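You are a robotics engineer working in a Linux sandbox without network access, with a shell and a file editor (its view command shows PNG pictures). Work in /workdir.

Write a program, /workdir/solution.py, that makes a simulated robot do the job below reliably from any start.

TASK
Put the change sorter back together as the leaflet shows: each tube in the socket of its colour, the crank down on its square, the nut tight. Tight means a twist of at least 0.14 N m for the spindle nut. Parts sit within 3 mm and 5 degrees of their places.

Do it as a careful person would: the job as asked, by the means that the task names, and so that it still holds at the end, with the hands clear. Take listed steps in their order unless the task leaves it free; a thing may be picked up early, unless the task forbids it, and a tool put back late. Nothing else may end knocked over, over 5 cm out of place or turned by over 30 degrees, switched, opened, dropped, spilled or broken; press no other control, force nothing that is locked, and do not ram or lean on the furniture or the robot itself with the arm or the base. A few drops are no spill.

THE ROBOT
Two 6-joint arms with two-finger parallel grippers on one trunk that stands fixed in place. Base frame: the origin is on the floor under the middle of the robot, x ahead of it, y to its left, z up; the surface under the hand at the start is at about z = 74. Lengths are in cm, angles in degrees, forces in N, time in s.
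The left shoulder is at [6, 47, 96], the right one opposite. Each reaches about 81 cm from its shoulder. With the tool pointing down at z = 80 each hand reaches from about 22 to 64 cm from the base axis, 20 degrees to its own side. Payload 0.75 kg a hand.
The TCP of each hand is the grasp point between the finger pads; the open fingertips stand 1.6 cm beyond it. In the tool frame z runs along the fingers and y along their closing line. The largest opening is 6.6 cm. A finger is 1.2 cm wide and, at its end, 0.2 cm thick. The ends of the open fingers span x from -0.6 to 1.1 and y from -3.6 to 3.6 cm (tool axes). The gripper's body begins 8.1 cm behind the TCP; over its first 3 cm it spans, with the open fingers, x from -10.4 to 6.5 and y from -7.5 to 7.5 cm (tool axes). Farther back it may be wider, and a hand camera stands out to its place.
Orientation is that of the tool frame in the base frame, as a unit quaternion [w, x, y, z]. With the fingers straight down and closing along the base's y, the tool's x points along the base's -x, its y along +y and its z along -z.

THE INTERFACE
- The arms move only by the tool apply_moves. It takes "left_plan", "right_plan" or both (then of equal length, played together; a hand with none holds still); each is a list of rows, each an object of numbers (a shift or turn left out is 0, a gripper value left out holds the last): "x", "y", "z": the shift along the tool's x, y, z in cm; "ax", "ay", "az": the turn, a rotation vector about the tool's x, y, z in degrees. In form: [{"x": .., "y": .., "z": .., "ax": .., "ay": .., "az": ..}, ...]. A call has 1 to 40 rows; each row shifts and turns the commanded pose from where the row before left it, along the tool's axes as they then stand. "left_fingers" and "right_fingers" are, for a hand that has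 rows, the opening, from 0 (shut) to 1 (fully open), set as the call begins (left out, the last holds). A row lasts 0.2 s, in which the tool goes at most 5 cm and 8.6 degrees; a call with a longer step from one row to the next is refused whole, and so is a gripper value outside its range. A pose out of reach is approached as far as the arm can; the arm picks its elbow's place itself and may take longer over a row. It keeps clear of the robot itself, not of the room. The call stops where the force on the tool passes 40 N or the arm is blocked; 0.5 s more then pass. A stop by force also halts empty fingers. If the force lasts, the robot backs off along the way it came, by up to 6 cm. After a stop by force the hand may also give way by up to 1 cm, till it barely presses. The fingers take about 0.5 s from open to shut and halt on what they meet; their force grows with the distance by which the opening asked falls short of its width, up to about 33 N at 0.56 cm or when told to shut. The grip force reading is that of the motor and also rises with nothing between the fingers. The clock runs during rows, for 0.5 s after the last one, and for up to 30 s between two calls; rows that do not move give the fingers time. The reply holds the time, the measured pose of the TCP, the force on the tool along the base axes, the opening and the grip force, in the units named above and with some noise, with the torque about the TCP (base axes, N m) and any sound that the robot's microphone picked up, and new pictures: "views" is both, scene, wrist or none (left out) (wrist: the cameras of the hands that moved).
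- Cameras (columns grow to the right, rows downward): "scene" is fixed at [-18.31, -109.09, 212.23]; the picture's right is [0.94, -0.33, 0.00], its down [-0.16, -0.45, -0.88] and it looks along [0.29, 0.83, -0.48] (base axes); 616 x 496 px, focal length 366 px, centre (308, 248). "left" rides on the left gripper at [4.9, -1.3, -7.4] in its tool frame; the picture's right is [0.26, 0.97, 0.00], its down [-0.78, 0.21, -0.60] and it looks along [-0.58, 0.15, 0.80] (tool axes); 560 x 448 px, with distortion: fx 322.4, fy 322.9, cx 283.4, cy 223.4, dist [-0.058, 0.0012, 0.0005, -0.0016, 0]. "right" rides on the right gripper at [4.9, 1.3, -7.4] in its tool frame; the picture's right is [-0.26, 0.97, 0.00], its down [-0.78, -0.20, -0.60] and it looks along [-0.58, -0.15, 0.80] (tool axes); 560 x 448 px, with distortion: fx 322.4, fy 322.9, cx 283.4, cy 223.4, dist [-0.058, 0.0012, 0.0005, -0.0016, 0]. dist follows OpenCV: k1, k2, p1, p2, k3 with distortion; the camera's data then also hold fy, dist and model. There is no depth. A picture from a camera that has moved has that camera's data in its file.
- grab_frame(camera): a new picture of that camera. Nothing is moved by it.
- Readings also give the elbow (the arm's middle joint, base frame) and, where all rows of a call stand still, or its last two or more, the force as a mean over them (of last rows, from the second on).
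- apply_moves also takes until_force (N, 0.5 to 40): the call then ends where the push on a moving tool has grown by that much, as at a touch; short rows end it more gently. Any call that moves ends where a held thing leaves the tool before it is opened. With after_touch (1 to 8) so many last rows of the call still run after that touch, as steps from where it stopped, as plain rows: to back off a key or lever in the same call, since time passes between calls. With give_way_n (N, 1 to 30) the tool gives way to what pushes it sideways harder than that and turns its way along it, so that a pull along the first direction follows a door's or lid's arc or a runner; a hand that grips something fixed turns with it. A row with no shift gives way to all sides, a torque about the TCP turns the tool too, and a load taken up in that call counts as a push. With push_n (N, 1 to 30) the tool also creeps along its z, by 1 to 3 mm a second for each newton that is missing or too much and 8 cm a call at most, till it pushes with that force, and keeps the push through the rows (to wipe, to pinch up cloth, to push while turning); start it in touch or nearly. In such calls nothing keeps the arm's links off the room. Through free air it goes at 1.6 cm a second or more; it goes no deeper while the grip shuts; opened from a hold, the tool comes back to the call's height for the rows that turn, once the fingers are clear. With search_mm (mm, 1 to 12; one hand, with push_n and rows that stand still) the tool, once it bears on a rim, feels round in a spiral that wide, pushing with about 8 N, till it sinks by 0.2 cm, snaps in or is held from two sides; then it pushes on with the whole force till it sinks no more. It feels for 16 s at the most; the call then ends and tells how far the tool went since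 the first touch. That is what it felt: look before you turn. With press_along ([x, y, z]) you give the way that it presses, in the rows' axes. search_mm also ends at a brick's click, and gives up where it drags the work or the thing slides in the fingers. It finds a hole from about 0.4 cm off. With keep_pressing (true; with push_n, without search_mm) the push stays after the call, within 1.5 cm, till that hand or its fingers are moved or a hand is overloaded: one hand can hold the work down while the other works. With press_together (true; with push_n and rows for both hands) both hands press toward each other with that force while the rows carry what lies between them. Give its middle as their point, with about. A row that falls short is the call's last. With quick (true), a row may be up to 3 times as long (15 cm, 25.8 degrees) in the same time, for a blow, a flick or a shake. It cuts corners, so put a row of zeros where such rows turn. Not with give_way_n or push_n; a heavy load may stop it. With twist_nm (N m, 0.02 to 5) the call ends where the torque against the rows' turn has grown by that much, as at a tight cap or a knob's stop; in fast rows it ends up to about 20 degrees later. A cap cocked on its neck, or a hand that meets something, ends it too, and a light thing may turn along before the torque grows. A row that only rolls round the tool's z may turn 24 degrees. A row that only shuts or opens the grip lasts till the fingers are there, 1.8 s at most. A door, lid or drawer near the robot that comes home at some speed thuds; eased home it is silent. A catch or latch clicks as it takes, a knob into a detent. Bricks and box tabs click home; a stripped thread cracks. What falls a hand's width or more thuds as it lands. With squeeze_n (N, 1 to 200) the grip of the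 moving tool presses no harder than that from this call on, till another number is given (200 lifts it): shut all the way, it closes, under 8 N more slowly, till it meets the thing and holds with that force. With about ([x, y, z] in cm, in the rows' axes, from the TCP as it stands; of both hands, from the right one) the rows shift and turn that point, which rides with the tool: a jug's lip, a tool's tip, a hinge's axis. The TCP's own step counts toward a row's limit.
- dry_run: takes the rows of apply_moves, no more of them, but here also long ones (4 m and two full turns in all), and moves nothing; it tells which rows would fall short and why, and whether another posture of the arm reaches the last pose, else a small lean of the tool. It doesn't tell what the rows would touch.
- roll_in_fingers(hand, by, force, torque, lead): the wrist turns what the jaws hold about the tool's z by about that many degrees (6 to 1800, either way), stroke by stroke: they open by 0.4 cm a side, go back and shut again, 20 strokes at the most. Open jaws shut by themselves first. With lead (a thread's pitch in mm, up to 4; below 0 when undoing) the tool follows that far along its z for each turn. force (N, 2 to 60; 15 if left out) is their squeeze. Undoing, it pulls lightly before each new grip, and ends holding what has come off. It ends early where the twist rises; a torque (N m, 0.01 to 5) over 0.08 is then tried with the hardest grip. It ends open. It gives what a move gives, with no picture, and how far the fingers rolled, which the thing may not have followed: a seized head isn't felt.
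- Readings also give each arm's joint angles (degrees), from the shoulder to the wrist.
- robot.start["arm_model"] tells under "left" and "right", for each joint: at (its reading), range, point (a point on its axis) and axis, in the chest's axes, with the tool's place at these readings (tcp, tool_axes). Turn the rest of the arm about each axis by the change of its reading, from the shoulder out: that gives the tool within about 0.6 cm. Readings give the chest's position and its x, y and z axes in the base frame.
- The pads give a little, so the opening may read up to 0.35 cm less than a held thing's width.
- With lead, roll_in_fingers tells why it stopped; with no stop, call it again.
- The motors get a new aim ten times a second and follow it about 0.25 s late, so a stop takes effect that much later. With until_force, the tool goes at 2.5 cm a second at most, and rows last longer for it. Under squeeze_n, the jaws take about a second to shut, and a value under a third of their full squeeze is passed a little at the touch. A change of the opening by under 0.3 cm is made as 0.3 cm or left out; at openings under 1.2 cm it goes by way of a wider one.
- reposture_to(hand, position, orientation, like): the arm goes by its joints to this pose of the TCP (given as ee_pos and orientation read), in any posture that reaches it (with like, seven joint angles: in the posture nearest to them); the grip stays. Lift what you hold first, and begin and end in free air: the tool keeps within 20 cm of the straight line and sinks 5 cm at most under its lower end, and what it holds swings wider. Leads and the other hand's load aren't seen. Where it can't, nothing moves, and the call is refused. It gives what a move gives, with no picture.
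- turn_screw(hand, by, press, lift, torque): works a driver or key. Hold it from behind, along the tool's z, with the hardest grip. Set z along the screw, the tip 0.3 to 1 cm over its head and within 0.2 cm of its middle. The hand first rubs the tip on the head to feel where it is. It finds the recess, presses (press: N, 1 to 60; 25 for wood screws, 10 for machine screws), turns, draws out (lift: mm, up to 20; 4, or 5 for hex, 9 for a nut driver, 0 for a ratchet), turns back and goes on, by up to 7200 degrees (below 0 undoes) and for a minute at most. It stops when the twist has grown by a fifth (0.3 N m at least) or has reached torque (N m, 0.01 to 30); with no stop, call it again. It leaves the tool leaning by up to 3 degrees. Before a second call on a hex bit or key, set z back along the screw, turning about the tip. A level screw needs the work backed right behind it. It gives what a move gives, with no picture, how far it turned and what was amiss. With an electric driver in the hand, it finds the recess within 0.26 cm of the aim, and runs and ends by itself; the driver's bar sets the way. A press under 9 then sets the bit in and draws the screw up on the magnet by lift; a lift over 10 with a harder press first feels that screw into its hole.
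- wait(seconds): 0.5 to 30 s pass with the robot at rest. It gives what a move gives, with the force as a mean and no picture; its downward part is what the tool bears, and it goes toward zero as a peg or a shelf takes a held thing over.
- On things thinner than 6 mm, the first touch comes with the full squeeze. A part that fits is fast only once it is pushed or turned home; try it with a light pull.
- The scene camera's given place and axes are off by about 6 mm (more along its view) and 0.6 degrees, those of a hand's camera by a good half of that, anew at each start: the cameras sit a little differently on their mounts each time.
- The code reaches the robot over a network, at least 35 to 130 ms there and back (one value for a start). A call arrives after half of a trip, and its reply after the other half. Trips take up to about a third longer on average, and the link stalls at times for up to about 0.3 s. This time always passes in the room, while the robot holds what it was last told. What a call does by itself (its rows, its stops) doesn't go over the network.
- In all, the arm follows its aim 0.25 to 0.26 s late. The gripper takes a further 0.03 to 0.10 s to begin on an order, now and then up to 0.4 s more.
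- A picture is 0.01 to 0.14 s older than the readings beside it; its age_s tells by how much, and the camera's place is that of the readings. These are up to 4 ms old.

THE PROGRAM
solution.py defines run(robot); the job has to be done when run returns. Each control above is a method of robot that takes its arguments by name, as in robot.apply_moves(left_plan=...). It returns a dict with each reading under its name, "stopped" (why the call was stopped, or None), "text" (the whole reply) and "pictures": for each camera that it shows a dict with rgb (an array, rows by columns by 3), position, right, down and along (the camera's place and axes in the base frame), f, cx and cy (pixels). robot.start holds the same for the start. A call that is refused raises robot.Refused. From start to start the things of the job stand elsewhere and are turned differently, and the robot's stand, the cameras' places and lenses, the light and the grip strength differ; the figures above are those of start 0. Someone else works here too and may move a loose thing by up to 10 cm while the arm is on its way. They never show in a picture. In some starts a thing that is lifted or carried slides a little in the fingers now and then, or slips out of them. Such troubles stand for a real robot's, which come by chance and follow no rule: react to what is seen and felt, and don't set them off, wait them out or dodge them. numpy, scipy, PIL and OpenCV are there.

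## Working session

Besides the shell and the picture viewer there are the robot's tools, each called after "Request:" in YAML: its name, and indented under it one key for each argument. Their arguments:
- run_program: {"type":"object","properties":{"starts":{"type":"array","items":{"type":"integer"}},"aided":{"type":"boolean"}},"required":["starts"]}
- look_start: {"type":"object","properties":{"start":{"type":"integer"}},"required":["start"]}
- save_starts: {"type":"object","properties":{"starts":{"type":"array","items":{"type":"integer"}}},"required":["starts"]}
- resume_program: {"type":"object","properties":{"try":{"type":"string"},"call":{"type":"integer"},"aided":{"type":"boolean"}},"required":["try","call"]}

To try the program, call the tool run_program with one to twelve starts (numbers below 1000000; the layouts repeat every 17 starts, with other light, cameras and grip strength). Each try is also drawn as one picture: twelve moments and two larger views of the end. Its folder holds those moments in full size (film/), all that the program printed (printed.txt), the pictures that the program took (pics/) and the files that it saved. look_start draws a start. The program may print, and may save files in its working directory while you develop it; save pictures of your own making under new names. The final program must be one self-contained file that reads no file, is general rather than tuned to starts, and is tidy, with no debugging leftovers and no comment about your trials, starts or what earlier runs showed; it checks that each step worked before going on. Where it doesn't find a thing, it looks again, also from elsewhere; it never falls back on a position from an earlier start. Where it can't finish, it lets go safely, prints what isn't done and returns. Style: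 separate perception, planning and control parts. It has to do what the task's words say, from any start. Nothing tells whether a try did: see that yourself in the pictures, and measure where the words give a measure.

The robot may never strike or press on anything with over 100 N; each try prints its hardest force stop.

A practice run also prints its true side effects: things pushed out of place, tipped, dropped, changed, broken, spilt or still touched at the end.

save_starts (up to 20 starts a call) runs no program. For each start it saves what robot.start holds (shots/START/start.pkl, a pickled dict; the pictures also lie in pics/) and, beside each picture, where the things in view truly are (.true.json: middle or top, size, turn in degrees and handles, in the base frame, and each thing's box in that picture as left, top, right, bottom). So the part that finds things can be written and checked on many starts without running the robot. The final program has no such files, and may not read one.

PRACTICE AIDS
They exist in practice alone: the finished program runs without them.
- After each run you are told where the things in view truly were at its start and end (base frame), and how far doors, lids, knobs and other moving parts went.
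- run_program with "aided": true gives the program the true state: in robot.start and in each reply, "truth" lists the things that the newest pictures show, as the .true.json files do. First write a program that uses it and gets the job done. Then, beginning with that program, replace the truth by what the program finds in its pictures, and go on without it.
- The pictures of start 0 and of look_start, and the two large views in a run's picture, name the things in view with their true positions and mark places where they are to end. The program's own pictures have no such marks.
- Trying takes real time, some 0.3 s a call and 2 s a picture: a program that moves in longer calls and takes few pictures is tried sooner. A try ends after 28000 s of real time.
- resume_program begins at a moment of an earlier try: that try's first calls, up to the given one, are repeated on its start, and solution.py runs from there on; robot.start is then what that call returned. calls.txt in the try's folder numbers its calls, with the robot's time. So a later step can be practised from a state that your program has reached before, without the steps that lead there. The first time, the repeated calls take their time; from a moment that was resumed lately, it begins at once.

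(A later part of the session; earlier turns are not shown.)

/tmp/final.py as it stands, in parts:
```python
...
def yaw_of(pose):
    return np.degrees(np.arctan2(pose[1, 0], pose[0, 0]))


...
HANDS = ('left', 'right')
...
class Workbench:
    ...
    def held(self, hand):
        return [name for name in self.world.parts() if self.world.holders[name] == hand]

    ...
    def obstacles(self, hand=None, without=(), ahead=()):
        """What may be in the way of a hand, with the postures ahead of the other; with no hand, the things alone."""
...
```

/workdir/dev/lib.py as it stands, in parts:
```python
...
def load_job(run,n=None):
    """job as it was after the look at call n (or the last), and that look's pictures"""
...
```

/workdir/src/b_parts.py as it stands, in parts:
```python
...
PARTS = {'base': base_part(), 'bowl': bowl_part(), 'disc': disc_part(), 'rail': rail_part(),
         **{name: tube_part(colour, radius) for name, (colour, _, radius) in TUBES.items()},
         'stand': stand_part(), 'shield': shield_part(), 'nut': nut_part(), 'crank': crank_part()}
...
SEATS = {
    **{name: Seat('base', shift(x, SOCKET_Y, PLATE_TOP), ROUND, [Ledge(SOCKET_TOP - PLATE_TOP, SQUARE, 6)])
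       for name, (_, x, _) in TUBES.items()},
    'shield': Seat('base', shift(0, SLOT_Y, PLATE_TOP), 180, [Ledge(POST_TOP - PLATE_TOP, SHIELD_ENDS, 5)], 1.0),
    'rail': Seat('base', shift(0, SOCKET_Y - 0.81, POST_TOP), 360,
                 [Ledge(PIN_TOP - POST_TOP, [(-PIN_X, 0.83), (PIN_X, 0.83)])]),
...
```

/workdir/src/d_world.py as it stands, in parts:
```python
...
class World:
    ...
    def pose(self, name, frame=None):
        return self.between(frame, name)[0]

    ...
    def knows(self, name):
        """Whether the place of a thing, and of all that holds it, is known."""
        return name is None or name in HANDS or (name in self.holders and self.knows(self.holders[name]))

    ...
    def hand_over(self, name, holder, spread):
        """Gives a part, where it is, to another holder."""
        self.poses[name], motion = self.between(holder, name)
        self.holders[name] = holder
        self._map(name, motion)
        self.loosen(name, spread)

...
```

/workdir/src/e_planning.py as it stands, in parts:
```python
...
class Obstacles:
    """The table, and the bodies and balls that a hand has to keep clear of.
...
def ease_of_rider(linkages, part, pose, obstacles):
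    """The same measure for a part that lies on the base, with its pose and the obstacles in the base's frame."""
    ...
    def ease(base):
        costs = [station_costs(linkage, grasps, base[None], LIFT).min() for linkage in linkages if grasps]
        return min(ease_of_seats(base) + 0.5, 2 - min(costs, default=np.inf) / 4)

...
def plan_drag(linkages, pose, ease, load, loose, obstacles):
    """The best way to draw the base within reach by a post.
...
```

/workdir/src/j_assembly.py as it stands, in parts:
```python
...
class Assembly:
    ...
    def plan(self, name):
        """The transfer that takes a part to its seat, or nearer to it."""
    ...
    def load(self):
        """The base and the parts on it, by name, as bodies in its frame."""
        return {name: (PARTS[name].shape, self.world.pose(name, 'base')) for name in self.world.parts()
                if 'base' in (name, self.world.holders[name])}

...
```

```bash
cd /workdir; cat dev/lib.py dev/rec.py dev/mk.sh dev/e22.py dev/e24.py dev/mkcp.py dev/t_plan.py dev/sm.sh dev/final.py
```

```text
"""dev: loads the src modules into one namespace"""
import os;os.environ['OMP_NUM_THREADS']=os.environ['OPENBLAS_NUM_THREADS']='1'
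import glob,sys,time,pickle
sys.path.insert(0,'/workdir/dev')
for _f in sorted(glob.glob('/workdir/src/*.py')): exec(compile(open(_f).read(),_f,'exec'))
np.set_printoptions(precision=2,suppress=True,linewidth=200)
TRUE={'change sorter base':'base','front shield':'shield','coin rail':'rail','hopper bowl':'bowl','pocket disc':'disc','hand crank':'crank','spindle nut':'nut','shield stand':'stand'}
def true_poses(things):
    out={}
    for t in things:
        n=TRUE.get(t['name'],t['name']);T=shift(*t['centre'][:2],t['foot_top_z'][0])@turn('z',t['yaw'])
        out[n]=T@{'bowl':shift(y=0.45),'crank':shift(x=-0.88)}.get(n,shift())
    if 'shield' in out and 'stand' not in out: out['stand']=out['shield']@shift(z=-.4)
    return out
def layout(s):
    import json
    return true_poses([t for c in ('scene','left','right') for t in json.load(open(f'/workdir/shots/{s%17}/pics/000_{c}.true.json'))['things']])
def records(run):
    d=run if os.path.isdir(str(run)) else glob.glob('/workdir/runs/%s*'%run)[0]
    out=[]
    with open(d+'/rec.pkl','rb') as f:
        while True:
            try: x=pickle.load(f)
            except (EOFError,pickle.UnpicklingError): break
            if x[0]!='note' and x[2].get('pictures'):
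                for v in x[2]['pictures'].values(): v['rgb']=cv2.imdecode(v['rgb'],1)
            out.append(x)
    return out
def montage(ims,cols,path='/workdir/v/a.png',scale=1,labels=None):
    ims=[cv2.resize(i,None,fx=scale,fy=scale,interpolation=cv2.INTER_AREA if scale<1 else cv2.INTER_CUBIC) for i in ims]
    h=max(i.shape[0] for i in ims);w=max(i.shape[1] for i in ims);out=np.zeros((h*-(-len(ims)//cols),w*cols,3),np.uint8)
    for k,i in enumerate(ims):
        y,x=k//cols*h,k%cols*w;out[y:y+i.shape[0],x:x+i.shape[1]]=i[:,:,::-1]
        cv2.putText(out,str(k if labels is None else labels[k]),(x+2,y+14),0,0.5,(0,255,255),1)
    cv2.imwrite(path,out)
def views(run):
    """(hand, reply) of each wrist picture"""
    return [(h,x[2]) for x in records(run) if x[0]!='note' and x[2].get('pictures') for h in x[2]['pictures'] if h!='scene']
def overlay(pic,items,scale=2):
    im=np.clip(pic.image*135,0,255).astype(np.uint8);im=cv2.resize(im,None,fx=scale,fy=scale,interpolation=cv2.INTER_CUBIC)
    for k,(sh,T) in enumerate(items):
        t=trace(sh,T,pic,[x for j,x in enumerate(items) if j!=k])
        for p,w in zip(t.pixels,t.weights): cv2.circle(im,tuple(np.round(((p+0.5)*scale-0.5)*16).astype(int)),10,(255,255,0) if w>.5 else (255,0,255),-1,cv2.LINE_AA,4)
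    return im
def overlay_world(world,pic,scale=2): return overlay(pic,[(PARTS[n].shape,world.pose(n,pic.hand+' camera')) for n in world.parts()],scale)
def plot(series,w=560,h=300,title=''):
    """series: list of (x,y,colour)"""
    X=np.concatenate([s[0] for s in series]);Y=np.concatenate([s[1] for s in series]);im=np.full((h,w,3),255,np.uint8)
    x0,x1,y0,y1=X.min(),X.max()+1e-9,Y.min(),Y.max()+1e-9
    for x,y,c in series:
        P=np.c_[(np.array(x)-x0)/(x1-x0)*(w-20)+10,h-10-(np.array(y)-y0)/(y1-y0)*(h-30)].astype(np.int32)
        cv2.polylines(im,[P],False,c,1)
        for p in P: cv2.circle(im,tuple(map(int,p)),2,c,-1)
    cv2.putText(im,'%s x %.2f..%.2f y %.2f..%.2f'%(title,x0,x1,y0,y1),(30,14),0,.45,(0,0,0),1);return im
def load_job(run,n=None):
    """job as it was after the look at call n (or the last), and that look's pictures"""
    R=records(run);G={'Workbench':type('W',(),{'look':0}),'np':np}
    looks=[(i,x[2]) for i,x in enumerate(R) if x[0]=='note' and x[1]=='look' and (n is None or x[2]['n']<=n)];i,L=looks[-1]
    src=open('/workdir/dev/rec.py').read();src=src[src.index('def _restore'):src.index('def checkpoint')];exec(src,globals())
    reply=[x for x in R[:i] if x[0]=='apply_moves'][-1][2]
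    class Rb: start=reply
    j=_restore(Rb,L['state']);pics=[j.bench.vision.develop(h,reply['pictures'][h]) for h in HANDS if h in reply['pictures']];j.bench.pictures=pics
    return j,pics
def note(*a): print(*[np.r_[x[:3],np.degrees(x[3:])] if isinstance(x,np.ndarray) and x.shape==(6,) else x for x in a])
def checkpoint(*a): pass

# ---- dev only: recorder, checkpoints
import pickle as _pk, time as _tm, os as _os, glob as _gl, traceback as _tb, copy as _cp
np.set_printoptions(precision=2,suppress=True,linewidth=200)
class Rec:
    def __init__(s,robot):
        s._r=robot;s.Refused=robot.Refused;s.start=robot.start;s.n=0;s.f=open('rec.pkl','wb');s.t0=_tm.time();s._put('start',{},robot.start)
    def _put(s,name,kw,r):
        r=dict(r);s.clock=r.get('clock',0);s.last=r
        if r.get('pictures'): r['pictures']={k:{**v,'rgb':cv2.imencode('.png',v['rgb'],[cv2.IMWRITE_PNG_COMPRESSION,1])[1]} for k,v in r['pictures'].items()}
        _pk.dump((name,kw,r,_tm.time()-s.t0),s.f);s.f.flush()
    def note(s,tag,x): _pk.dump(('note',tag,x,_tm.time()-s.t0),s.f);s.f.flush()
    def __getattr__(s,name):
        def call(**kw):
            s.n+=1;r=getattr(s._r,name)(**kw);s._put(name,kw,r);return r
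        return call
_G={}
def _fmt(x):
    if isinstance(x,np.ndarray) and x.shape==(6,): return '[%.2f %.2f %.2f | %.1f %.1f %.1f]'%(*x[:3],*np.degrees(x[3:]))
    return '%.2f'%x if isinstance(x,float) else str(x)
def note(*a):
    r=_G['robot'];open('log.txt','a').write('%3d %4.0f '%(r.n,r.clock)+' '.join(map(_fmt,a))+'\n')
def _plain(o,skip=()):
    return {k:v for k,v in o.__dict__.items() if k not in skip}
def _state():
    j=_G['job'];b=j.bench;w=b.world
    return dict(world=_plain(w,['linkages']),errors={h:w.linkages[h].errors for h in HANDS},vision=_plain(b.vision,['world','lenses','log','searches']),
      lenses={h:_plain(b.vision.lenses[h]) for h in HANDS},arms={h:_plain(b.arms[h],['robot','on_reply','nominal','reply']) for h in HANDS},
      bench=_plain(b,['robot','world','vision','arms','pictures']),job=_plain(j,['bench','world']))
def _restore(robot,S):
    class R0: pass
    r0=R0();r0.start=dict(robot.start);r0.start['pictures']={h:dict(f=1,cx=1,cy=1,rgb=np.zeros((2,2,3))) for h in HANDS}
    b=Workbench(r0);j=Assembly(b);b.robot=robot;w=b.world;w.__dict__.update(S['world']);b.vision.__dict__.update(S['vision']);b.__dict__.update(S['bench']);j.__dict__.update(S['job'])
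    for h in HANDS: w.linkages[h].errors=S['errors'][h];b.vision.lenses[h].__dict__.update(S['lenses'][h]);b.arms[h].__dict__.update(S['arms'][h]);b.arms[h].robot=robot
    if isinstance(b.vision.fitted,set): b.vision.fitted={n:w.pose(n,'base') for n in b.vision.fitted}
    return j
def checkpoint(tag):
    r=_G['robot'];_pk.dump(_state(),open('cp_%d.pkl'%r.n,'wb'));note('CHECKPOINT',tag)
_look0=Workbench.look
def _look(self,*hands):
    self.vision.log=[];r=_look0(self,*hands);rb=_G['robot'];w=self.world
    rb.note('look',dict(n=rb.n,state=_state(),log=[(h,n,tuple(s)) for h,n,s in self.vision.log]))
    open('looks.txt','a').write('%3d '%rb.n+' '.join('%s:%s %.2f/%.2f/%.2f%s'%(h[0],n[:4],s.shown,s.edges,s.colours,'' if is_good(s) else '!') for h,n,s in self.vision.log)+'\n')
    return r
Workbench.look=_look
def begin(robot,resume=None):
    robot=_G['robot']=Rec(robot)
    if resume:
        robot.n=resume[1];j=_restore(robot,_pk.load(open(_gl.glob('/workdir/runs/%s*'%resume[0])[0]+'/cp_%d.pkl'%resume[1],'rb')))
    else: j=Assembly(Workbench(robot))
    _G['job']=j;return j
#!/bin/sh
cd /workdir; cat src/*.py dev/rec.py $1 > solution.py; python3 -c "import ast;ast.parse(open('solution.py').read())"
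# dev: full job with made-up drops for start numbers 100..299; goes on after a tube, shield or rail fails
import re as _re
_S=int(_re.search(r'start(\d+)',_os.getcwd()).group(1))
_rng=np.random.default_rng(_S);_drops={};_skip=set()
if 100<=_S<300:
    for _n in SEATS:
        if _rng.random()<(0.35 if 'tube' in _n else 0.65):
            _u=_rng.random();_drops[_n]=5 if _u<.3 else 7+int(_rng.integers(4,12)) if _u<.9 else 7+int(_rng.integers(12,25))
_send0=Arm._send
def _send(self,rows,**o):
    held=_G['job'].bench.held(self.hand) if 'job' in _G else []
    if held and held[0] in _drops and len(rows)>3:
        name=held[0];d=_drops[name]
        if d>=len(rows): _drops[name]-=len(rows)
        else:
            del _drops[name]
            _send0(self,rows[:max(d,1)],**o)
            self.note(self.robot.apply_moves(**{self.hand+'_plan':[{}],self.hand+'_fingers':min((self.opening+1.0)/6.6,1)}))
            self.take_over();self.shut();note('DROP',name,_G['job'].world.pose(name)[:3,3],self.opening)
            raise Trouble('made-up drop')
    _send0(self,rows,**o)
Arm._send=_send
_missing0=Workbench.missing
Workbench.missing=lambda s:[n for n in _missing0(s) if n not in _skip]
_fit0=Assembly.fit
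def _fit(self,name):
    try: _fit0(self,name)
    except Defeat as e:
        note('DEFEAT',name,e)
        if not (100<=_S<300) or name in('bowl','disc','crank','nut'): raise
        _skip.add(name);self.bench.vision.searches.pop(name,None);self.bench.vision.last_poses.pop(name,None)
Assembly.fit=_fit
RESUME={332:('038_start332',307,['nut'],[])}
def run(robot):
    try:
        if robot.start['clock']>5:
            r,n,todo,lost=RESUME[_S];_drops.clear()
            j=begin(robot,(r,n));j.bench.vision.searches={}
            for a in j.bench.arms.values(): a.take_over()
            j.recover()
            try:
                for n in todo: j.fit(n);checkpoint('done '+n)
                j.bench.vision.fitted['crank']=j.bench.vision.fitted['crank']@turn('z',30);j.centre_crank()
            except (Trouble,Defeat) as e: note('TROUBLE',e)
            j.withdraw()
        else:
            j=begin(robot);note('drops',_drops);note('UNDONE',j.run())
    except Exception: note(_tb.format_exc())
# dev: full job with made-up drops for start numbers 100..299; goes on after a tube, shield or rail fails
import re as _re
_S=int(_re.search(r'start(\d+)',_os.getcwd()).group(1))
_rng=np.random.default_rng(_S);_drops={};_skip=set()
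if 100<=_S<300:
    for _n in SEATS:
        if _rng.random()<(0.35 if 'tube' in _n else 0.65):
            _u=_rng.random();_drops[_n]=5 if _u<.3 else 7+int(_rng.integers(4,12)) if _u<.9 else 7+int(_rng.integers(12,25))
_send0=Arm._send
def _send(self,rows,**o):
    held=_G['job'].bench.held(self.hand) if 'job' in _G else []
    if held and held[0] in _drops and len(rows)>3:
        name=held[0];d=_drops[name]
        if d>=len(rows): _drops[name]-=len(rows)
        else:
            del _drops[name]
            _send0(self,rows[:max(d,1)],**o)
            self.note(self.robot.apply_moves(**{self.hand+'_plan':[{}],self.hand+'_fingers':min((self.opening+1.0)/6.6,1)}))
            self.take_over();self.shut();note('DROP',name,_G['job'].world.pose(name)[:3,3],self.opening)
            raise Trouble('made-up drop')
    _send0(self,rows,**o)
Arm._send=_send
_missing0=Workbench.missing
Workbench.missing=lambda s:[n for n in _missing0(s) if n not in _skip]
_fit0=Assembly.fit
def _fit(self,name):
    if 400<=_S<500 and name=='bowl': raise Defeat('enough')
    try: _fit0(self,name)
    except Defeat as e:
        note('DEFEAT',name,e)
        if not (100<=_S<300) or name in('bowl','disc','crank','nut'): raise
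        _skip.add(name);self.bench.vision.searches.pop(name,None);self.bench.vision.last_poses.pop(name,None)
Assembly.fit=_fit
def _away(self,side,n,heading):
    b,w=self.bench,self.world;post=[p for p in POST_GRASPS if p[0]*side>0][0];grasps=POST_GRASPS[post];step=turn('z',heading)[:3,0];P=[w.pose('base')]
    for _ in range(n):
        lever=P[-1][:3,:3]@post;P.append(shift(*step)@about(P[-1][:3,3]+lever,turn('z',np.degrees(np.cross(lever,step)[2]/(121+lever@lever))))@P[-1])
    ob=b.obstacles(without=['base']);T=[]
    for L in w.linkages.values():
        c=np.array([g.cost for g in grasps])+sum(station_costs(L,grasps,p[None],0,Obstacles(ob.table,[*ob.bodies,(PARTS['base'].shape,p)]))[:,0]/3 for p in (P[0],P[-1]))
        T.append(Transfer(c.min(),L.hand,grasps[c.argmin()]))
    self.drag(Drag(cheapest(T),np.array(P),[]))
_face0=Assembly.face_base
def _face(self):
    if 400<=_S<500:
        far,yaw,item={408:(50,90,None),425:(53,95,'nut'),442:(52,80,'nickel tube'),459:(55,90,None),476:(54,100,'crank'),493:(51,85,'penny tube')}[_S]
        for _ in range(12):
            try:
                self.bench.survey();T=self.world.pose('base');note('AWAY',T[:2,3],yaw_of(T))
                if T[0,3]>far-1: break
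                _away(self,1 if yaw_of(T)>yaw else -1,int(min(9,3+(far-T[0,3])*1.3)),8)
            except Trouble as e: note('trouble',e);self.recover()
        if item:
            tr=plan_transfer(self.world.linkages.values(),PARTS[item],self.world.pose(item),self.world.pose('table'),Seat('table',shift(T[0,3]-14.5,T[1,3]-2),15),self.bench.obstacles(without=[item]))
            try: self.pick(item,tr);self.deliver(item,tr.seat)
            except Trouble as e: note('trouble',e);self.recover()
        checkpoint('away')
    _face0(self)
    checkpoint('faced')
Assembly.face_base=_face
RESUME={341:('041_start341',185,['shield'],[]),346:('041_start346',61,['nickel tube'],[])}
def run(robot):
    try:
        if robot.start['clock']>5:
            r,n,todo,lost=RESUME[_S];_drops.clear()
            j=begin(robot,(r,n));j.bench.vision.searches={}
            for a in j.bench.arms.values(): a.take_over()
            j.recover()
            try:
                for n in todo: j.fit(n);checkpoint('done '+n)
            except (Trouble,Defeat) as e: note('TROUBLE',e)
            j.withdraw()
        else:
            j=begin(robot);note('drops',_drops);note('UNDONE',j.run())
    except Exception: note(_tb.format_exc())
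"""dev: writes a checkpoint from the state after a look: mkcp.py run call [lost name]"""
from lib import *
run,n=sys.argv[1],int(sys.argv[2])
R=records(run);L=[x[2] for x in R if x[0]=='note' and x[1]=='look']
S=[l for l in L if l['n']>=n][0];print(S['n'])
pickle.dump(S['state'],open(glob.glob('/workdir/runs/%s*'%run)[0]+'/cp_%d.pkl'%S['n'],'wb'))
if sys.argv[3:]:
    j,_=load_job(run,n-1);print(j.world.pose(sys.argv[3]).round(3).tolist())
from lib import *
# usage: t_plan.py shift seeds... : the planner on the layouts, the base moved by up to shift
LK=[Linkage(h) for h in HANDS]
class Wd:
    linkages=dict(zip(HANDS,LK))
    def pose(s,n): return s.W[n]
class B:
    random=np.random.default_rng(0);world=Wd()
    def obstacles(s,without): return Obstacles(74,[(PARTS[k].shape,T) for k,T in s.world.W.items() if k not in without]+[(Workbench.LEAFLET,shift(z=74)),(PLINTH,np.eye(4))],None,s.front)
def setup(s,mv):
    W=layout(s);W.pop('leaflet',None);rng=np.random.default_rng(s);b=B();b.world.W=W
    b.front=min(transform(T,PARTS[n].shape.samples)[:,0].min() for n,T in W.items())
    for _ in range(200 if mv else 0):
        a=rng.uniform(0,7);r=rng.uniform(.6,1)*mv;T=shift(r*np.cos(a),r*np.sin(a))@W['base']@turn('z',rng.uniform(-10,10));P=transform(T,PARTS['base'].shape.samples)
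        if Obstacles(0,b.obstacles(['base']).bodies).clearance(P,0)>1 and P[:,0].min()>b.front-2: W['base']=T;break
    return b,W,Assembly(b)
if __name__=='__main__':
  mv=float(sys.argv[1])
  for s in map(int,sys.argv[2:]):
    b,W,job=setup(s,mv);line='%2d (%.0f %.0f) f%.0f '%(s,*W['base'][:2,3],b.front);t0=time.time()
    for n,seat in SEATS.items():
        tag=''
        for k in range(4):
            p=job.plan(n)
            if p.hand is None or p.seat.host!='table': break
            tag+='R%s(%.0f,%.0f) '%(p.hand[0],*p.seat.pose[:2,3]);W[n]=shift(z=74)@p.seat.pose
        tg=equivalents(W[seat.host]@seat.pose,seat.turns);W[n]=tg[0 if p.hand is None or p.passing or p.seat.host=='table' else seat_costs(Linkage(p.hand),[p.grasp],W[seat.host],p.seat,b.obstacles([n]))[0].argmin()]
        if p.hand is None or p.seat.host=='table': line+='| %s %sNONE!!! '%(n[:3],tag);continue
        line+='| %s %s%s%s %.0f '%(n[:3],tag,p.hand[0],'P' if p.passing else '',p.cost)
    print(line,'%.0fs'%(time.time()-t0),flush=True)
#!/bin/sh
# usage: sm.sh runprefix : notable lines of each log
for d in /workdir/runs/$1*; do echo "== $d $(tail -1 $d/log.txt | cut -c1-100)"; grep -E "rouble|TROUBLE|lose|False|Error|table|twists|cut short" $d/log.txt | cut -c1-130; done
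"""builds the final solution.py: src without the dev notes"""
import glob,re,ast,sys
s=''.join(open(f).read() for f in sorted(glob.glob('/workdir/src/*.py')))
s=re.sub(r'(?m)^\s*(note|checkpoint)\(.*\)\n','',s) if False else ''.join(l for l in s.splitlines(True) if not re.match(r'\s*(note\(|checkpoint\(|self\.log\b)',l))
s=re.sub(r"except Trouble as trouble:\n(?!\s*print)","except Trouble:\n",s)
s=re.sub(r'\n\n+(# =+\n# )',r'\n\n\n\1',s)
ast.parse(s);open(sys.argv[1] if sys.argv[1:] else '/workdir/solution.py','w').write(s)
```

```bash
cd /workdir; cat src/i_tightening.py; sed -n 1,140p src/d_world.py
```

```text
# =============================================================================
# Control: turning the nut and the crank
# =============================================================================

class Turning(Station):
    """A hand that turns a part about the spindle. Angles count clockwise from where its stroke starts."""

    OPENING, HEADROOM = 4.2, 0.1

    def tools(self, angles, lift=0.0):
        """Poses of the tool on the part, at these angles."""
        return self.tool_at(self.height() + self.HEADROOM + lift, turn('z', -np.asarray(angles)))

    def look(self, slide):
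        """Looks at the part, which may have gone down that far, and at what may have turned with it."""
        self.world.loosen(self.name, covariance((0, 0, slide), 0))
        self.world.loosen('disc', covariance(0, (0, 0, 5)))
        self.world.loosen('base', on_table(0.2, 2))
        super().look(slide)
        if self.bench.vision.misses[self.name] >= 2:
            raise Trouble(f'the {self.name} is not on the spindle')

    def approach(self):
        """Brings the open fingers round the part."""
        bench = self.bench
        bench.make_way(self.hand, self.ahead())
        if not bench.travel(self.hand, self.linkage.solve(self.tools(0) @ shift(z=-APPROACH)), self.OPENING):
            raise Trouble(f'no way to the {self.name}')
        self.watch()
        self.look(0.2)
        bench.glide(self.hand, self.tools(0) @ shift(z=-2.5))
        self.look(0.1)
        bench.glide(self.hand, self.tools(0), 0.8, learn=False)

    def take_hold(self, squeeze):
        """Shuts the fingers at the start of the stroke, until they are found to be on the part."""
        for _ in range(3):
            if gap(self.world.pose(self.hand), self.tools(0))[0] > 0.25:
                self.bench.glide(self.hand, self.tools(0), learn=False)
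            self.arm.shut(squeeze)
            if -0.35 < self.arm.opening - self.grasp.width < 0.15:
                return
            note('missed', self.name, self.arm.opening)
            self.arm.set_fingers(self.OPENING)
            self.bench.glide(self.hand, self.tools(0, 1.5), 0.5)
            self.look(0.2)
        raise Trouble(f'the fingers miss the {self.name}')


class Centring(Turning):
    """Turns the crank by its knob to the middle of its play on the square."""

    OPENING, SQUEEZE = 3.4, 6

    def __init__(self, bench):
        seat = Seat('base', bench.world.pose('crank', 'base'), 360, [Ledge(0)])
        super().__init__(bench, 'crank', seat, dict.fromkeys(HANDS, KNOB_GRASPS))
        if np.isinf(self.cost):
            raise Trouble('no hand can turn the crank')

    def turn_to(self, angle):
        """Swings the hand to this angle; returns the one at which the crank is then seen."""
        self.bench.glide(self.hand, self.tools(angle), 0.5, learn=False)
        self.look(0)
        note('crank', angle, -yaw_of(self.offset()))
        return -yaw_of(self.offset())

    def run(self):
        """Takes up the play, so that the disc turns along, and goes back by half of it."""
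        self.approach()
        self.take_hold(self.SQUEEZE)
        angle, excess = 2 * CRANK_PLAY, CRANK_PLAY / 2
        middle = self.turn_to(angle) - excess
        for _ in range(3):
            if abs(excess) > 1.5:
                angle -= excess
                excess = self.turn_to(angle) - middle
        self.arm.set_fingers(self.OPENING)
        self.bench.back_off(self.hand)


class Tightening(Turning):
    """Turns the nut down in strokes. The pads slip on it, so that the squeeze limits the twist."""

    LIGHT_SQUEEZE, FIRM_SQUEEZES = 3, (18, 20, 24, 24, HARDEST, HARDEST, HARDEST)
    WANTED_TWIST, LEAST_TWIST = 0.23, 0.18      # N m, over what the arm's friction gives
    ROUNDS = 40

    def __init__(self, bench):
        super().__init__(bench, 'nut', SEATS['nut'], dict.fromkeys(HANDS, PARTS['nut'].grasps))
        if np.isinf(self.cost):
            raise Defeat('no hand can turn the nut')
        self.stages = np.arange(8, min(self.span, 56) + 1, 8)
        self.idle_twist = None

    def remaining(self):
        """How far the nut still has to go down."""
        return self.height() + self.seat.thread

    def sweep(self, end, lift=0.0, **options):
        """Swings the hand about the spindle to this angle of the stroke; tells if nothing stopped it."""
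        start = self.span / 2 - yaw_of(self.grip() @ inverse(self.tools(self.span / 2))
                                       @ self.world.pose(self.hand) @ inverse(self.grip()))
        step = np.interp(180 - lean_of(self.grip()), [0, 45], [7.5, 5])
        angles = np.linspace(start, end, int(abs(end - start) / step) + 2)[1:]
        path = self.bench.reach(self.hand, self.tools(angles, lift * (angles != end)))
        try:
            self.arm.follow(path, **options)
        except Trouble:
            return False
        return True

    def swing_back(self):
        """Opens the fingers and takes them back to the start of the stroke."""
        self.arm.set_fingers(self.OPENING)
        if not self.sweep(0, 0.25):
            note('swing back stopped')
            self.look(0.2)
            self.sweep(0, 0.25)

    def run_down(self):
        """Gives the nut up to a turn with a light squeeze; tells if it is still free to go on.

        Near the end the strokes are short, since pads that slip far on a stopped nut roll off it.
        """
        before = self.remaining()
        span, wanted = (self.span, before - 0.07) if before > 0.14 else (min(self.span, 70), before + 0.08)
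        advance = THREAD_PITCH * span / 360
        count = int(np.clip(wanted / advance, 2, 400 / span))
        for index in range(count):
            self.take_hold(self.LIGHT_SQUEEZE)
            held = self.sweep(span, learn=False, relax=False) and self.arm.opening > self.grasp.width - 0.35
            self.swing_back()
            note('stroke', held)
            if not held or (count - index) % 2:
                self.look(0.1)
        return self.remaining() > 0.02 and before - self.remaining() > 0.3 * count * advance

    def feel_centre(self):
        """Takes it that a firm squeeze has drawn the nut midway between the pads."""
        held = self.world.pose('nut', self.hand)
        across = adjoint(held)[1]
        miss = transform(held, PARTS['nut'].shape.centre[None])[0, 1]
        note('centre', miss)
        self.world.loosen('base', on_table(0.1, 0.3))
        self.world.observe(self.hand, 'nut', shift(y=-miss) @ held, np.outer(across, across) / 0.04 ** 2)

    def twists(self, idle=0.0):
        """Turns the hand stage by stage until its twist is enough, and back; returns the twist at each stage."""
        twists = []
        for angle in self.stages:
            if max(twists, default=0) >= self.WANTED_TWIST or not self.sweep(angle, learn=False, relax=False):
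                break
            twists.append(self.arm.twist() - idle)
        note('twists', np.array([*twists, 0, 0][:9] if len(twists) == 6 else twists), idle)
        self.swing_back()
        return twists or [0]

    def firm_stroke(self, squeeze):
        """One short stroke with a firm squeeze; returns the greatest twist that the nut took."""
        if self.idle_twist is None:
            self.idle_twist = np.median(self.twists())
        self.take_hold(squeeze)
        self.feel_centre()
        twist = max(self.twists(self.idle_twist))
        self.look(0.15)
        if self.bench.vision.misses['base']:
            raise Trouble('the base has turned with the nut')
        return twist

    def run(self):
        """Runs the nut down with a light squeeze, and squeezes harder each time it goes no further."""
        self.approach()
        twists, free = [], True
        for _ in range(self.ROUNDS):
            if free:
                free = self.run_down()
            else:
                twists.append(self.firm_stroke(self.FIRM_SQUEEZES[len(twists)]))
                free = twists[-1] < self.LEAST_TWIST
                if free and self.remaining() > 0.1:
                    twists = []
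            note('strokes', free, self.remaining(), np.array(twists))
            if sum(twist >= self.WANTED_TWIST for twist in twists) >= 2 or len(twists) == len(self.FIRM_SQUEEZES):
                break
        self.bench.back_off(self.hand)
        if self.remaining() > 0.2 or max(twists, default=0) < self.LEAST_TWIST:
            raise Trouble('the nut is not tight')


# =============================================================================
# Perception: where the hands and the parts truly are
# =============================================================================

TABLE_LEVEL = 74.0
WORK_AREA = np.array([[16, -56], [86, 62]])
TABLE_SPOTS = np.array([(x, y, 0) for x in np.arange(19, 83, 3.0) for y in np.arange(-52, 58, 3.0)])


def covariance(lengths, angles):
    """Covariance of a twist with these standard deviations."""
    return np.diag(np.r_[np.broadcast_to(lengths, 3), np.radians(np.broadcast_to(angles, 3))] ** 2)


def on_table(length, angle, pose=np.eye(4)):
    """Covariance of a part at this pose that may slide and turn on the table."""
    tilt = 0.05 if is_standing(pose) else 3
    carry = np.kron(np.eye(2), pose[:3, :3].T)
    return carry @ covariance((length, length, tilt / 20), (tilt, tilt, angle)) @ carry.T


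def upright(pose):
    """The pose stood upright at z = 0."""
    return shift(*pose[:2, 3]) @ turn('z', yaw_of(pose))


def is_standing(pose):
    """Whether a part at this pose over the table stands on it as it should."""
    return lean_of(pose) < 5 and abs(pose[2, 3]) < 0.2


class World:
    """A Kalman filter over the errors of both arms and the poses of the parts.

    Each pose is kept in the frame of its holder: the table, a hand or another part.
    """

    OFFSETS = np.array([1.3, 0.6, 0.6, 2.7, 2.2, 3.2])
    GIVE = np.array([0, 0.4, 0.6, 0.3, 0.3, 0])
    FLEX = np.array([0.1, 0.1, 0.12, 0.15, 0.15, 0.15])
    FLEX_TRAVEL = 40.0
    MODEL_ERROR = covariance(0.012, 0.12)
    TIP_ERROR = covariance((1.0, 1.0, 0.25), 90)       # how far the TCP is from where it is read

    def __init__(self, start):
        cameras = [hand + ' camera' for hand in HANDS]
        sizes = {**dict.fromkeys(HANDS, 18), **dict.fromkeys(['table', *cameras, *PARTS], 6)}
        ends = np.cumsum(list(sizes.values()))
        self.slots = {name: slice(end - size, end) for (name, size), end in zip(sizes.items(), ends)}
        self.spread = np.zeros((ends[-1],) * 2)
        self.linkages = {hand: Linkage(hand) for hand in HANDS}
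        self.holders, self.poses, self.joints, self.openings = {}, {}, {}, {}
        self.put('table', None, shift(z=TABLE_LEVEL), covariance((0, 0, 0.3), 0))
        for hand, camera in zip(HANDS, cameras):
            self.put(camera, hand, CAMERA_MOUNT[hand], covariance(0.25, 0.4))
            self.joints[hand] = read_joints(hand, start)
            self._block(hand)[:] = np.diag(np.r_[self.OFFSETS, self.GIVE, self.FLEX] ** 2)
            self.observe(None, hand, self.pose(hand), np.linalg.inv(self.TIP_ERROR))
        self.read(start)

    def _block(self, name):
        return self.spread[self.slots[name], self.slots[name]]

    def _map(self, name, rows):
        """Makes the errors of one name this linear function of all the errors."""
        change = np.eye(len(self.spread))
        change[self.slots[name]] = rows
        self.spread = change @ self.spread @ change.T

    def read(self, reply):
        """Takes in the readings of a reply."""
        for hand in HANDS:
            joints = read_joints(hand, reply)
            kept = np.exp(-np.abs(joints - self.joints[hand]).max() / self.FLEX_TRAVEL)
            self.linkages[hand].errors[2] *= kept
            self._map(hand, np.eye(len(self.spread))[self.slots[hand]] * np.repeat([1, 1, kept], 6)[:, None])
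            self._block(hand)[12:, 12:] += np.diag(self.FLEX ** 2) * (1 - kept ** 2)
            self.joints[hand], self.openings[hand] = joints, reply[hand + '_gripper_width']

    def locate(self, name):
        """A pose in the base frame, and the twist there that each of the errors gives it."""
        motion = np.zeros((6, len(self.spread)))
        if name is None:
            return np.eye(4), motion
        if name in HANDS:
            frames, pose = self.linkages[name].chain(self.joints[name])
            twists = joint_twists(frames)
            motion[:, self.slots[name]] = np.hstack([twists, twists * joint_loads(self.joints[name]), twists])
        else:
            holder, motion = self.locate(self.holders[name])
            pose = holder @ self.poses[name]
            motion[:, self.slots[name]] = adjoint(pose)
        return pose, motion

    def between(self, frame, name):
        """A pose in the frame of another, and the twist in its own axes that each error gives it."""
        (origin, origin_motion), (pose, motion) = self.locate(frame), self.locate(name)
        return inverse(origin) @ pose, adjoint(inverse(pose)) @ (motion - origin_motion)

    def pose(self, name, frame=None):
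        return self.between(frame, name)[0]

    def doubt(self, name, frame=None):
        """Covariance of a pose in the frame of another."""
        motion = self.between(frame, name)[1]
        return motion @ self.spread @ motion.T

    def knows(self, name):
        """Whether the place of a thing, and of all that holds it, is known."""
        return name is None or name in HANDS or (name in self.holders and self.knows(self.holders[name]))

    def parts(self):
        return [name for name in PARTS if self.knows(name)]

    def put(self, name, holder, pose, spread):
        self.holders[name], self.poses[name] = holder, pose
        self._map(name, 0)
        self._block(name)[:] = spread

    def forget(self, name):
        del self.holders[name], self.poses[name]

    def loosen(self, name, spread):
        self._block(name)[:] += spread

    def play(self, name, slide, give=0.0):
        """Covariance of how a held part slides and swings on the pads, and how they give."""
        carry = adjoint(inverse(self.poses[name]) @ shift(z=0.7))
        return carry @ covariance((slide, give, slide), (10 * give, 25 * slide, 10 * give)) @ carry.T

    def hand_over(self, name, holder, spread):
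        """Gives a part, where it is, to another holder."""
        self.poses[name], motion = self.between(holder, name)
        self.holders[name] = holder
        self._map(name, motion)
        self.loosen(name, spread)

    def observe(self, frame, name, pose, information, gradient=0):
```

```bash
cd /workdir/dev; (timeout 550 python3 t_plan.py 0 0 1 2 3 4 5 6 7 8 > /tmp/tp1.txt 2>&1 &) ; timeout 550 python3 t_plan.py 0 9 10 11 12 13 14 15 16 > /tmp/tp2.txt 2>&1; sleep 15; cat /tmp/tp1.txt /tmp/tp2.txt
```

```text
 0 (37 13) f27 | qua l 2 | dim l 1 | nic l 4 | pen l 4 | shi l 2 | rai l 1 | bow l 5 | dis r 4 | cra r 6 | nut l 8  16s
 1 (54 -0) f27 | qua r 6 | dim Rl(30,-4) r 2 | nic Rl(30,0) r 3 | pen Rl(34,2) r 5 | shi lP 10 | rai Rl(32,0) r 2 | bow Rr(30,6) l 3 | dis r 4 | cra r 5 | nut l 19  150s
 2 (40 -5) f20 | qua l 1 | dim l 3 | nic l 3 | pen l 4 | shi l 2 | rai l 1 | bow r 1 | dis r 1 | cra r 3 | nut r 9  48s
 3 (52 6) f28 | qua r 3 | dim l 1 | nic l 3 | pen l 4 | shi l 2 | rai l 1 | bow r 5 | dis r 6 | cra l 5 | nut Rr(31,-6) l 15  64s
 4 (46 1) f29 | qua l 1 | dim l 3 | nic l 4 | pen l 4 | shi l 2 | rai l 1 | bow r 3 | dis r 2 | cra r 5 | nut r 14  39s
 5 (47 -5) f28 | qua l 6 | dim l 2 | nic l 3 | pen r 4 | shi l 3 | rai l 2 | bow r 7 | dis r 2 | cra r 8 | nut r 13  42s
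 6 (57 0) f37 | qua r 4 | dim r 5 | nic l 10 | pen l 5 | shi l 6 | rai l 4 | bow r 5 | dis r 5 | cra r 7 | nut r 28  42s
 7 (46 2) f28 | qua l 5 | dim l 1 | nic l 3 | pen l 4 | shi l 2 | rai l 1 | bow r 3 | dis r 3 | cra r 4 | nut l 14  45s
 8 (57 -4) f31 | qua l 7 | dim l 8 | nic l 4 | pen l 5 | shi l 21 | rai r 2 | bow r 3 | dis r 4 | cra r 5 | nut r 19  24s
 9 (49 2) f27 | qua r 6 | dim l 2 | nic r 4 | pen r 5 | shi l 3 | rai l 3 | bow r 3 | dis r 4 | cra r 5 | nut Rr(32,-12) l 15  66s
10 (50 -0) f32 | qua l 6 | dim l 2 | nic l 3 | pen r 5 | shi l 3 | rai l 2 | bow r 3 | dis r 3 | cra r 5 | nut r 18  34s
11 (54 3) f31 | qua l 5 | dim l 2 | nic l 3 | pen l 4 | shi l 14 | rai l 2 | bow r 5 | dis r 5 | cra r 7 | nut r 21  30s
12 (55 12) f32 | qua l 3 | dim l 1 | nic l 3 | pen l 4 | shi l 5 | rai l 1 | bow Rr(35,2) l 2 | dis Rr(35,10) l 2 | cra l 5 | nut l 15  69s
13 (45 5) f29 | qua Rl(32,-4) r 2 | dim l 1 | nic l 3 | pen l 4 | shi l 2 | rai l 1 | bow Rr(32,-24) r 3 | dis r 3 | cra l 4 | nut Rr(32,4) l 12  119s
14 (55 -3) f31 | qua r 3 | dim l 4 | nic l 3 | pen l 6 | shi l 9 | rai l 4 | bow r 3 | dis r 4 | cra r 5 | nut r 21  32s
15 (51 4) f28 | qua l 5 | dim l 1 | nic l 3 | pen l 4 | shi l 2 | rai l 2 | bow Rr(45,-28) r 4 | dis l 4 | cra l 5 | nut Rr(35,-8) l 15  74s
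16 (52 4) f30 | qua l 1 | dim l 4 | nic l 5 | pen l 6 | shi l 3 | rai l 2 | bow r 5 | dis r 4 | cra r 5 | nut Rr(33,-2) l 16  61s
```

```bash
cd /workdir; sed -n 1,45p runs/045_start363/log.txt | cut -c1-150; echo; sed -n 1,50p runs/045_start356/log.txt | cut -c1-150; ls runs/045_start363/*.pkl runs/045_start356/*.pkl runs/045_start362/*.pkl
```

```text
  0    0 drops {}
 17   45 CHECKPOINT surveyed
 17   45 facing [57.2  -0.28] -90.02 110.37
 17   45 pick quarter tube right 4.46 lean 30 tip 0 base
 25   70 grip quarter tube 2.77 2.91 [-0.10 0.00 0.01 | -0.0 -0.1 -0.0]
 27   72 station quarter tube base right 3.18 0.00
 30   85 trouble the base is not where it was
 32   87 lose base
 35  102 station quarter tube base right 4.27 0.00
 40  121 CHECKPOINT hover quarter tube
 42  124 aimed quarter tube [-0.16 0.18 1.49 | 2.2 5.7 -0.2]
 44  127 landed quarter tube 0 [0.08 -0.07 0.18 | -0.2 0.2 0.2] -0.85 True
 45  129 home quarter tube [-0.00 -0.00 0.02 | -0.1 -0.1 -0.2]
 48  134 released quarter tube True [0.04 -0.01 0.02 | 0.0 0.2 0.0] True
 48  134 CHECKPOINT done quarter tube
 48  134 pick dime tube right 7.24 lean 55 tip 0 base
 55  149 grip dime tube 2.12 2.27 [-0.11 0.00 0.07 | -0.0 -0.3 0.0]
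 57  152 station dime tube base right 3.22 0.00
 63  176 CHECKPOINT hover dime tube
 64  178 aimed dime tube [0.21 -0.04 1.42 | -0.6 -6.2 -0.3]
 66  181 landed dime tube 0 [0.01 -0.02 0.15 | 0.1 -1.8 0.0] -0.88 True
 67  183 home dime tube [-0.10 -0.00 0.04 | 0.3 0.3 -0.3]
 70  188 released dime tube True [-0.03 0.01 0.03 | -0.0 -0.2 0.0] True
 70  188 CHECKPOINT done dime tube
 70  188 pick nickel tube left 10.61 lean 55 tip 0 base
 78  217 grip nickel tube 2.45 2.60 [0.14 0.00 0.07 | 0.0 -0.2 0.0]
 80  220 station nickel tube base left 2.56 0.00
 86  247 CHECKPOINT hover nickel tube
 88  251 aimed nickel tube [-0.19 0.23 1.54 | 2.6 5.6 -0.0]
 90  254 landed nickel tube 0 [0.28 0.02 0.12 | 0.2 -0.4 0.1] -0.91 True
 91  256 home nickel tube [0.03 0.01 0.01 | 0.2 -0.1 0.0]
 94  260 released nickel tube True [-0.02 -0.00 0.02 | -0.1 -0.2 0.0] True
 94  260 CHECKPOINT done nickel tube
 94  260 pick penny tube left 7.80 lean 45 tip 0 base
101  280 grip penny tube 2.23 2.38 [-0.05 -0.00 -0.03 | 0.0 0.1 0.0]
103  283 station penny tube base left 4.89 0.00
108  299 CHECKPOINT hover penny tube
109  301 aimed penny tube [0.19 -0.12 1.57 | -4.0 -4.9 0.0]
111  304 landed penny tube 0 [-0.11 0.02 0.45 | -0.2 -1.1 0.1] -0.58 True
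112  306 home penny tube [-0.12 0.04 0.03 | -0.1 0.1 0.1]
115  311 released penny tube True [0.00 -0.02 0.02 | 0.1 -0.2 -0.0] True
115  311 CHECKPOINT done penny tube
115  311 pick shield left 11.81 lean 10 tip 6 base
123  333 grip shield 0.31 0.40 [-0.01 -0.00 -0.03 | 0.0 0.1 -0.0]
127  342 pick shield right 0 lean 50 tip 0 base

  0    0 drops {}
 17   48 CHECKPOINT surveyed
 17   48 facing [52.05  4.61] 172.70 28.53
 17   48 pick quarter tube left 1.07 lean 10 tip 0 base
 24   70 grip quarter tube 2.76 2.91 [-0.03 -0.00 -0.01 | -0.0 -0.0 -0.0]
 26   72 station quarter tube base left 0.78 0.00
 31   89 CHECKPOINT hover quarter tube
 33   92 aimed quarter tube [0.09 -0.08 1.51 | -3.6 -4.7 -0.0]
 35   95 landed quarter tube 0 [-0.05 0.05 0.63 | 0.0 -0.5 0.0] -0.40 True
 36   97 home quarter tube [-0.06 0.03 0.01 | -0.0 0.0 -0.2]
 39  101 released quarter tube True [-0.03 0.04 0.04 | -0.1 -0.1 -0.0] True
 39  101 CHECKPOINT done quarter tube
 39  101 pick dime tube left 3.86 lean 35 tip 0 base
 46  114 grip dime tube 2.14 2.27 [-0.13 -0.00 0.01 | -0.0 -0.2 0.0]
 48  117 station dime tube base left 1.67 0.00
 53  134 trouble the left arm was stopped (stopped in row 6 (left hand): the held thing left the tool; the commanded pose is now the measured one)
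 54  135 lose dime tube
 64  161 found dime tube table [58.26  9.21  4.71] z [ 0.04 -0.98 -0.21] yaw 0.62 2.57
 66  176 trouble there is no grasp for it
 70  184 trouble there is no grasp for it
 74  193 trouble there is no grasp for it
 78  202 trouble there is no grasp for it
 82  212 trouble there is no grasp for it
 86  221 trouble there is no grasp for it
 90  230 trouble there is no grasp for it
 94  240 trouble there is no grasp for it
 98  248 trouble there is no grasp for it
102  258 trouble there is no grasp for it
106  266 trouble there is no grasp for it
110  275 trouble there is no grasp for it
114  283 trouble there is no grasp for it
116  285 DEFEAT dime tube the dime tube could not be fitted
120  294 UNDONE ['dime tube', 'nickel tube', 'penny tube', 'shield', 'rail', 'bowl', 'disc', 'crank', 'nut']
runs/045_start356/cp_17.pkl
runs/045_start356/cp_31.pkl
runs/045_start356/cp_39.pkl
runs/045_start356/rec.pkl
runs/045_start362/cp_101.pkl
runs/045_start362/cp_109.pkl
runs/045_start362/cp_124.pkl
runs/045_start362/cp_136.pkl
runs/045_start362/cp_149.pkl
runs/045_start362/cp_157.pkl
runs/045_start362/cp_17.pkl
runs/045_start362/cp_171.pkl
runs/045_start362/cp_190.pkl
runs/045_start362/cp_205.pkl
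runs/045_start362/cp_220.pkl
runs/045_start362/cp_232.pkl
runs/045_start362/cp_246.pkl
runs/045_start362/cp_300.pkl
runs/045_start362/cp_32.pkl
runs/045_start362/cp_351.pkl
runs/045_start362/cp_40.pkl
runs/045_start362/cp_402.pkl
runs/045_start362/cp_415.pkl
runs/045_start362/cp_422.pkl
runs/045_start362/cp_429.pkl
runs/045_start362/cp_436.pkl
runs/045_start362/cp_443.pkl
runs/045_start362/cp_450.pkl
runs/045_start362/cp_458.pkl
runs/045_start362/cp_55.pkl
runs/045_start362/cp_63.pkl
runs/045_start362/cp_78.pkl
runs/045_start362/cp_86.pkl
runs/045_start362/rec.pkl
runs/045_start363/cp_108.pkl
runs/045_start363/cp_115.pkl
runs/045_start363/cp_142.pkl
runs/045_start363/cp_156.pkl
runs/045_start363/cp_169.pkl
runs/045_start363/cp_17.pkl
runs/045_start363/cp_189.pkl
runs/045_start363/cp_197.pkl
runs/045_start363/cp_211.pkl
runs/045_start363/cp_228.pkl
runs/045_start363/cp_245.pkl
runs/045_start363/cp_280.pkl
runs/045_start363/cp_297.pkl
runs/045_start363/cp_315.pkl
runs/045_start363/cp_332.pkl
runs/045_start363/cp_349.pkl
runs/045_start363/cp_366.pkl
runs/045_start363/cp_383.pkl
runs/045_start363/cp_40.pkl
runs/045_start363/cp_400.pkl
runs/045_start363/cp_417.pkl
runs/045_start363/cp_434.pkl
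runs/045_start363/cp_48.pkl
runs/045_start363/cp_63.pkl
runs/045_start363/cp_70.pkl
runs/045_start363/cp_86.pkl
runs/045_start363/cp_94.pkl
runs/045_start363/rec.pkl
```

```bash
cd /workdir/dev; cat > t_move.py <<'E'
from lib import *
def show(j,ease):
    b,w=j.bench,j.world;load=j.load();t0=time.time()
    loose={n:(PARTS[n].shape,w.pose(n)) for n in SEATS if n not in (*load,'shield') and w.knows(n) and w.holders[n] not in HANDS}
    d=plan_drag(w.linkages.values(),w.pose('base'),ease,load.values(),loose,b.obstacles(without=[*load,*loose,*b.held('left'),*b.held('right')]))
    print('base',w.pose('base')[:2,3],yaw_of(w.pose('base')),'ease',ease(w.pose('base')),'load',list(load))
    if d.places is None: print('no drag',time.time()-t0)
    else: print(d.transfer.hand,d.transfer.cost,len(d.places),d.places[-1][:2,3],yaw_of(d.places[-1]),d.blockers,'%.0fs'%(time.time()-t0))
j,_=load_job('045_start363',35);show(j,ease_of_seats)
j,_=load_job('045_start356',64);w=j.world;name='dime tube';part=PARTS[name]
print(w.holders, w.pose(name,'base'))
t0=time.time();tr=j.plan(name);print(tr.cost,tr.hand,tr.seat and tr.seat.host,time.time()-t0)
w.hand_over(name,'base',0)
others=Obstacles(0,[body for other,body in j.load().items() if other!=name])
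show(j,ease_of_rider(w.linkages.values(),part,w.pose(name,'base'),others))
E
python3 t_move.py
```

```text
base [64.04 -0.83] -98.28175765121479 ease -1.3852015236222428 load ['base']
left 9.723715234728122 15 [53.86  2.17] -70.00574026742707 [] 3s
{'table': None, 'left camera': 'left', 'right camera': 'right', 'shield': 'stand', 'base': 'table', 'rail': 'table', 'quarter tube': 'base', 'nickel tube': 'table', 'penny tube': 'table', 'bowl': 'table', 'crank': 'table', 'stand': 'table', 'disc': 'table', 'nut': 'table', 'dime tube': 'table'} [[-0.98  0.1  -0.16 -5.75]
 [-0.14  0.22  0.97 -5.4 ]
 [ 0.13  0.97 -0.2   4.71]
 [ 0.    0.    0.    1.  ]]
inf None None 3.6145498752593994
base [51.87  4.59] 172.77986499874945 ease -inf load ['base', 'quarter tube', 'dime tube']
left 14.664610036540104 16 [39.36  4.63] -161.69006917067708 [] 7s
```

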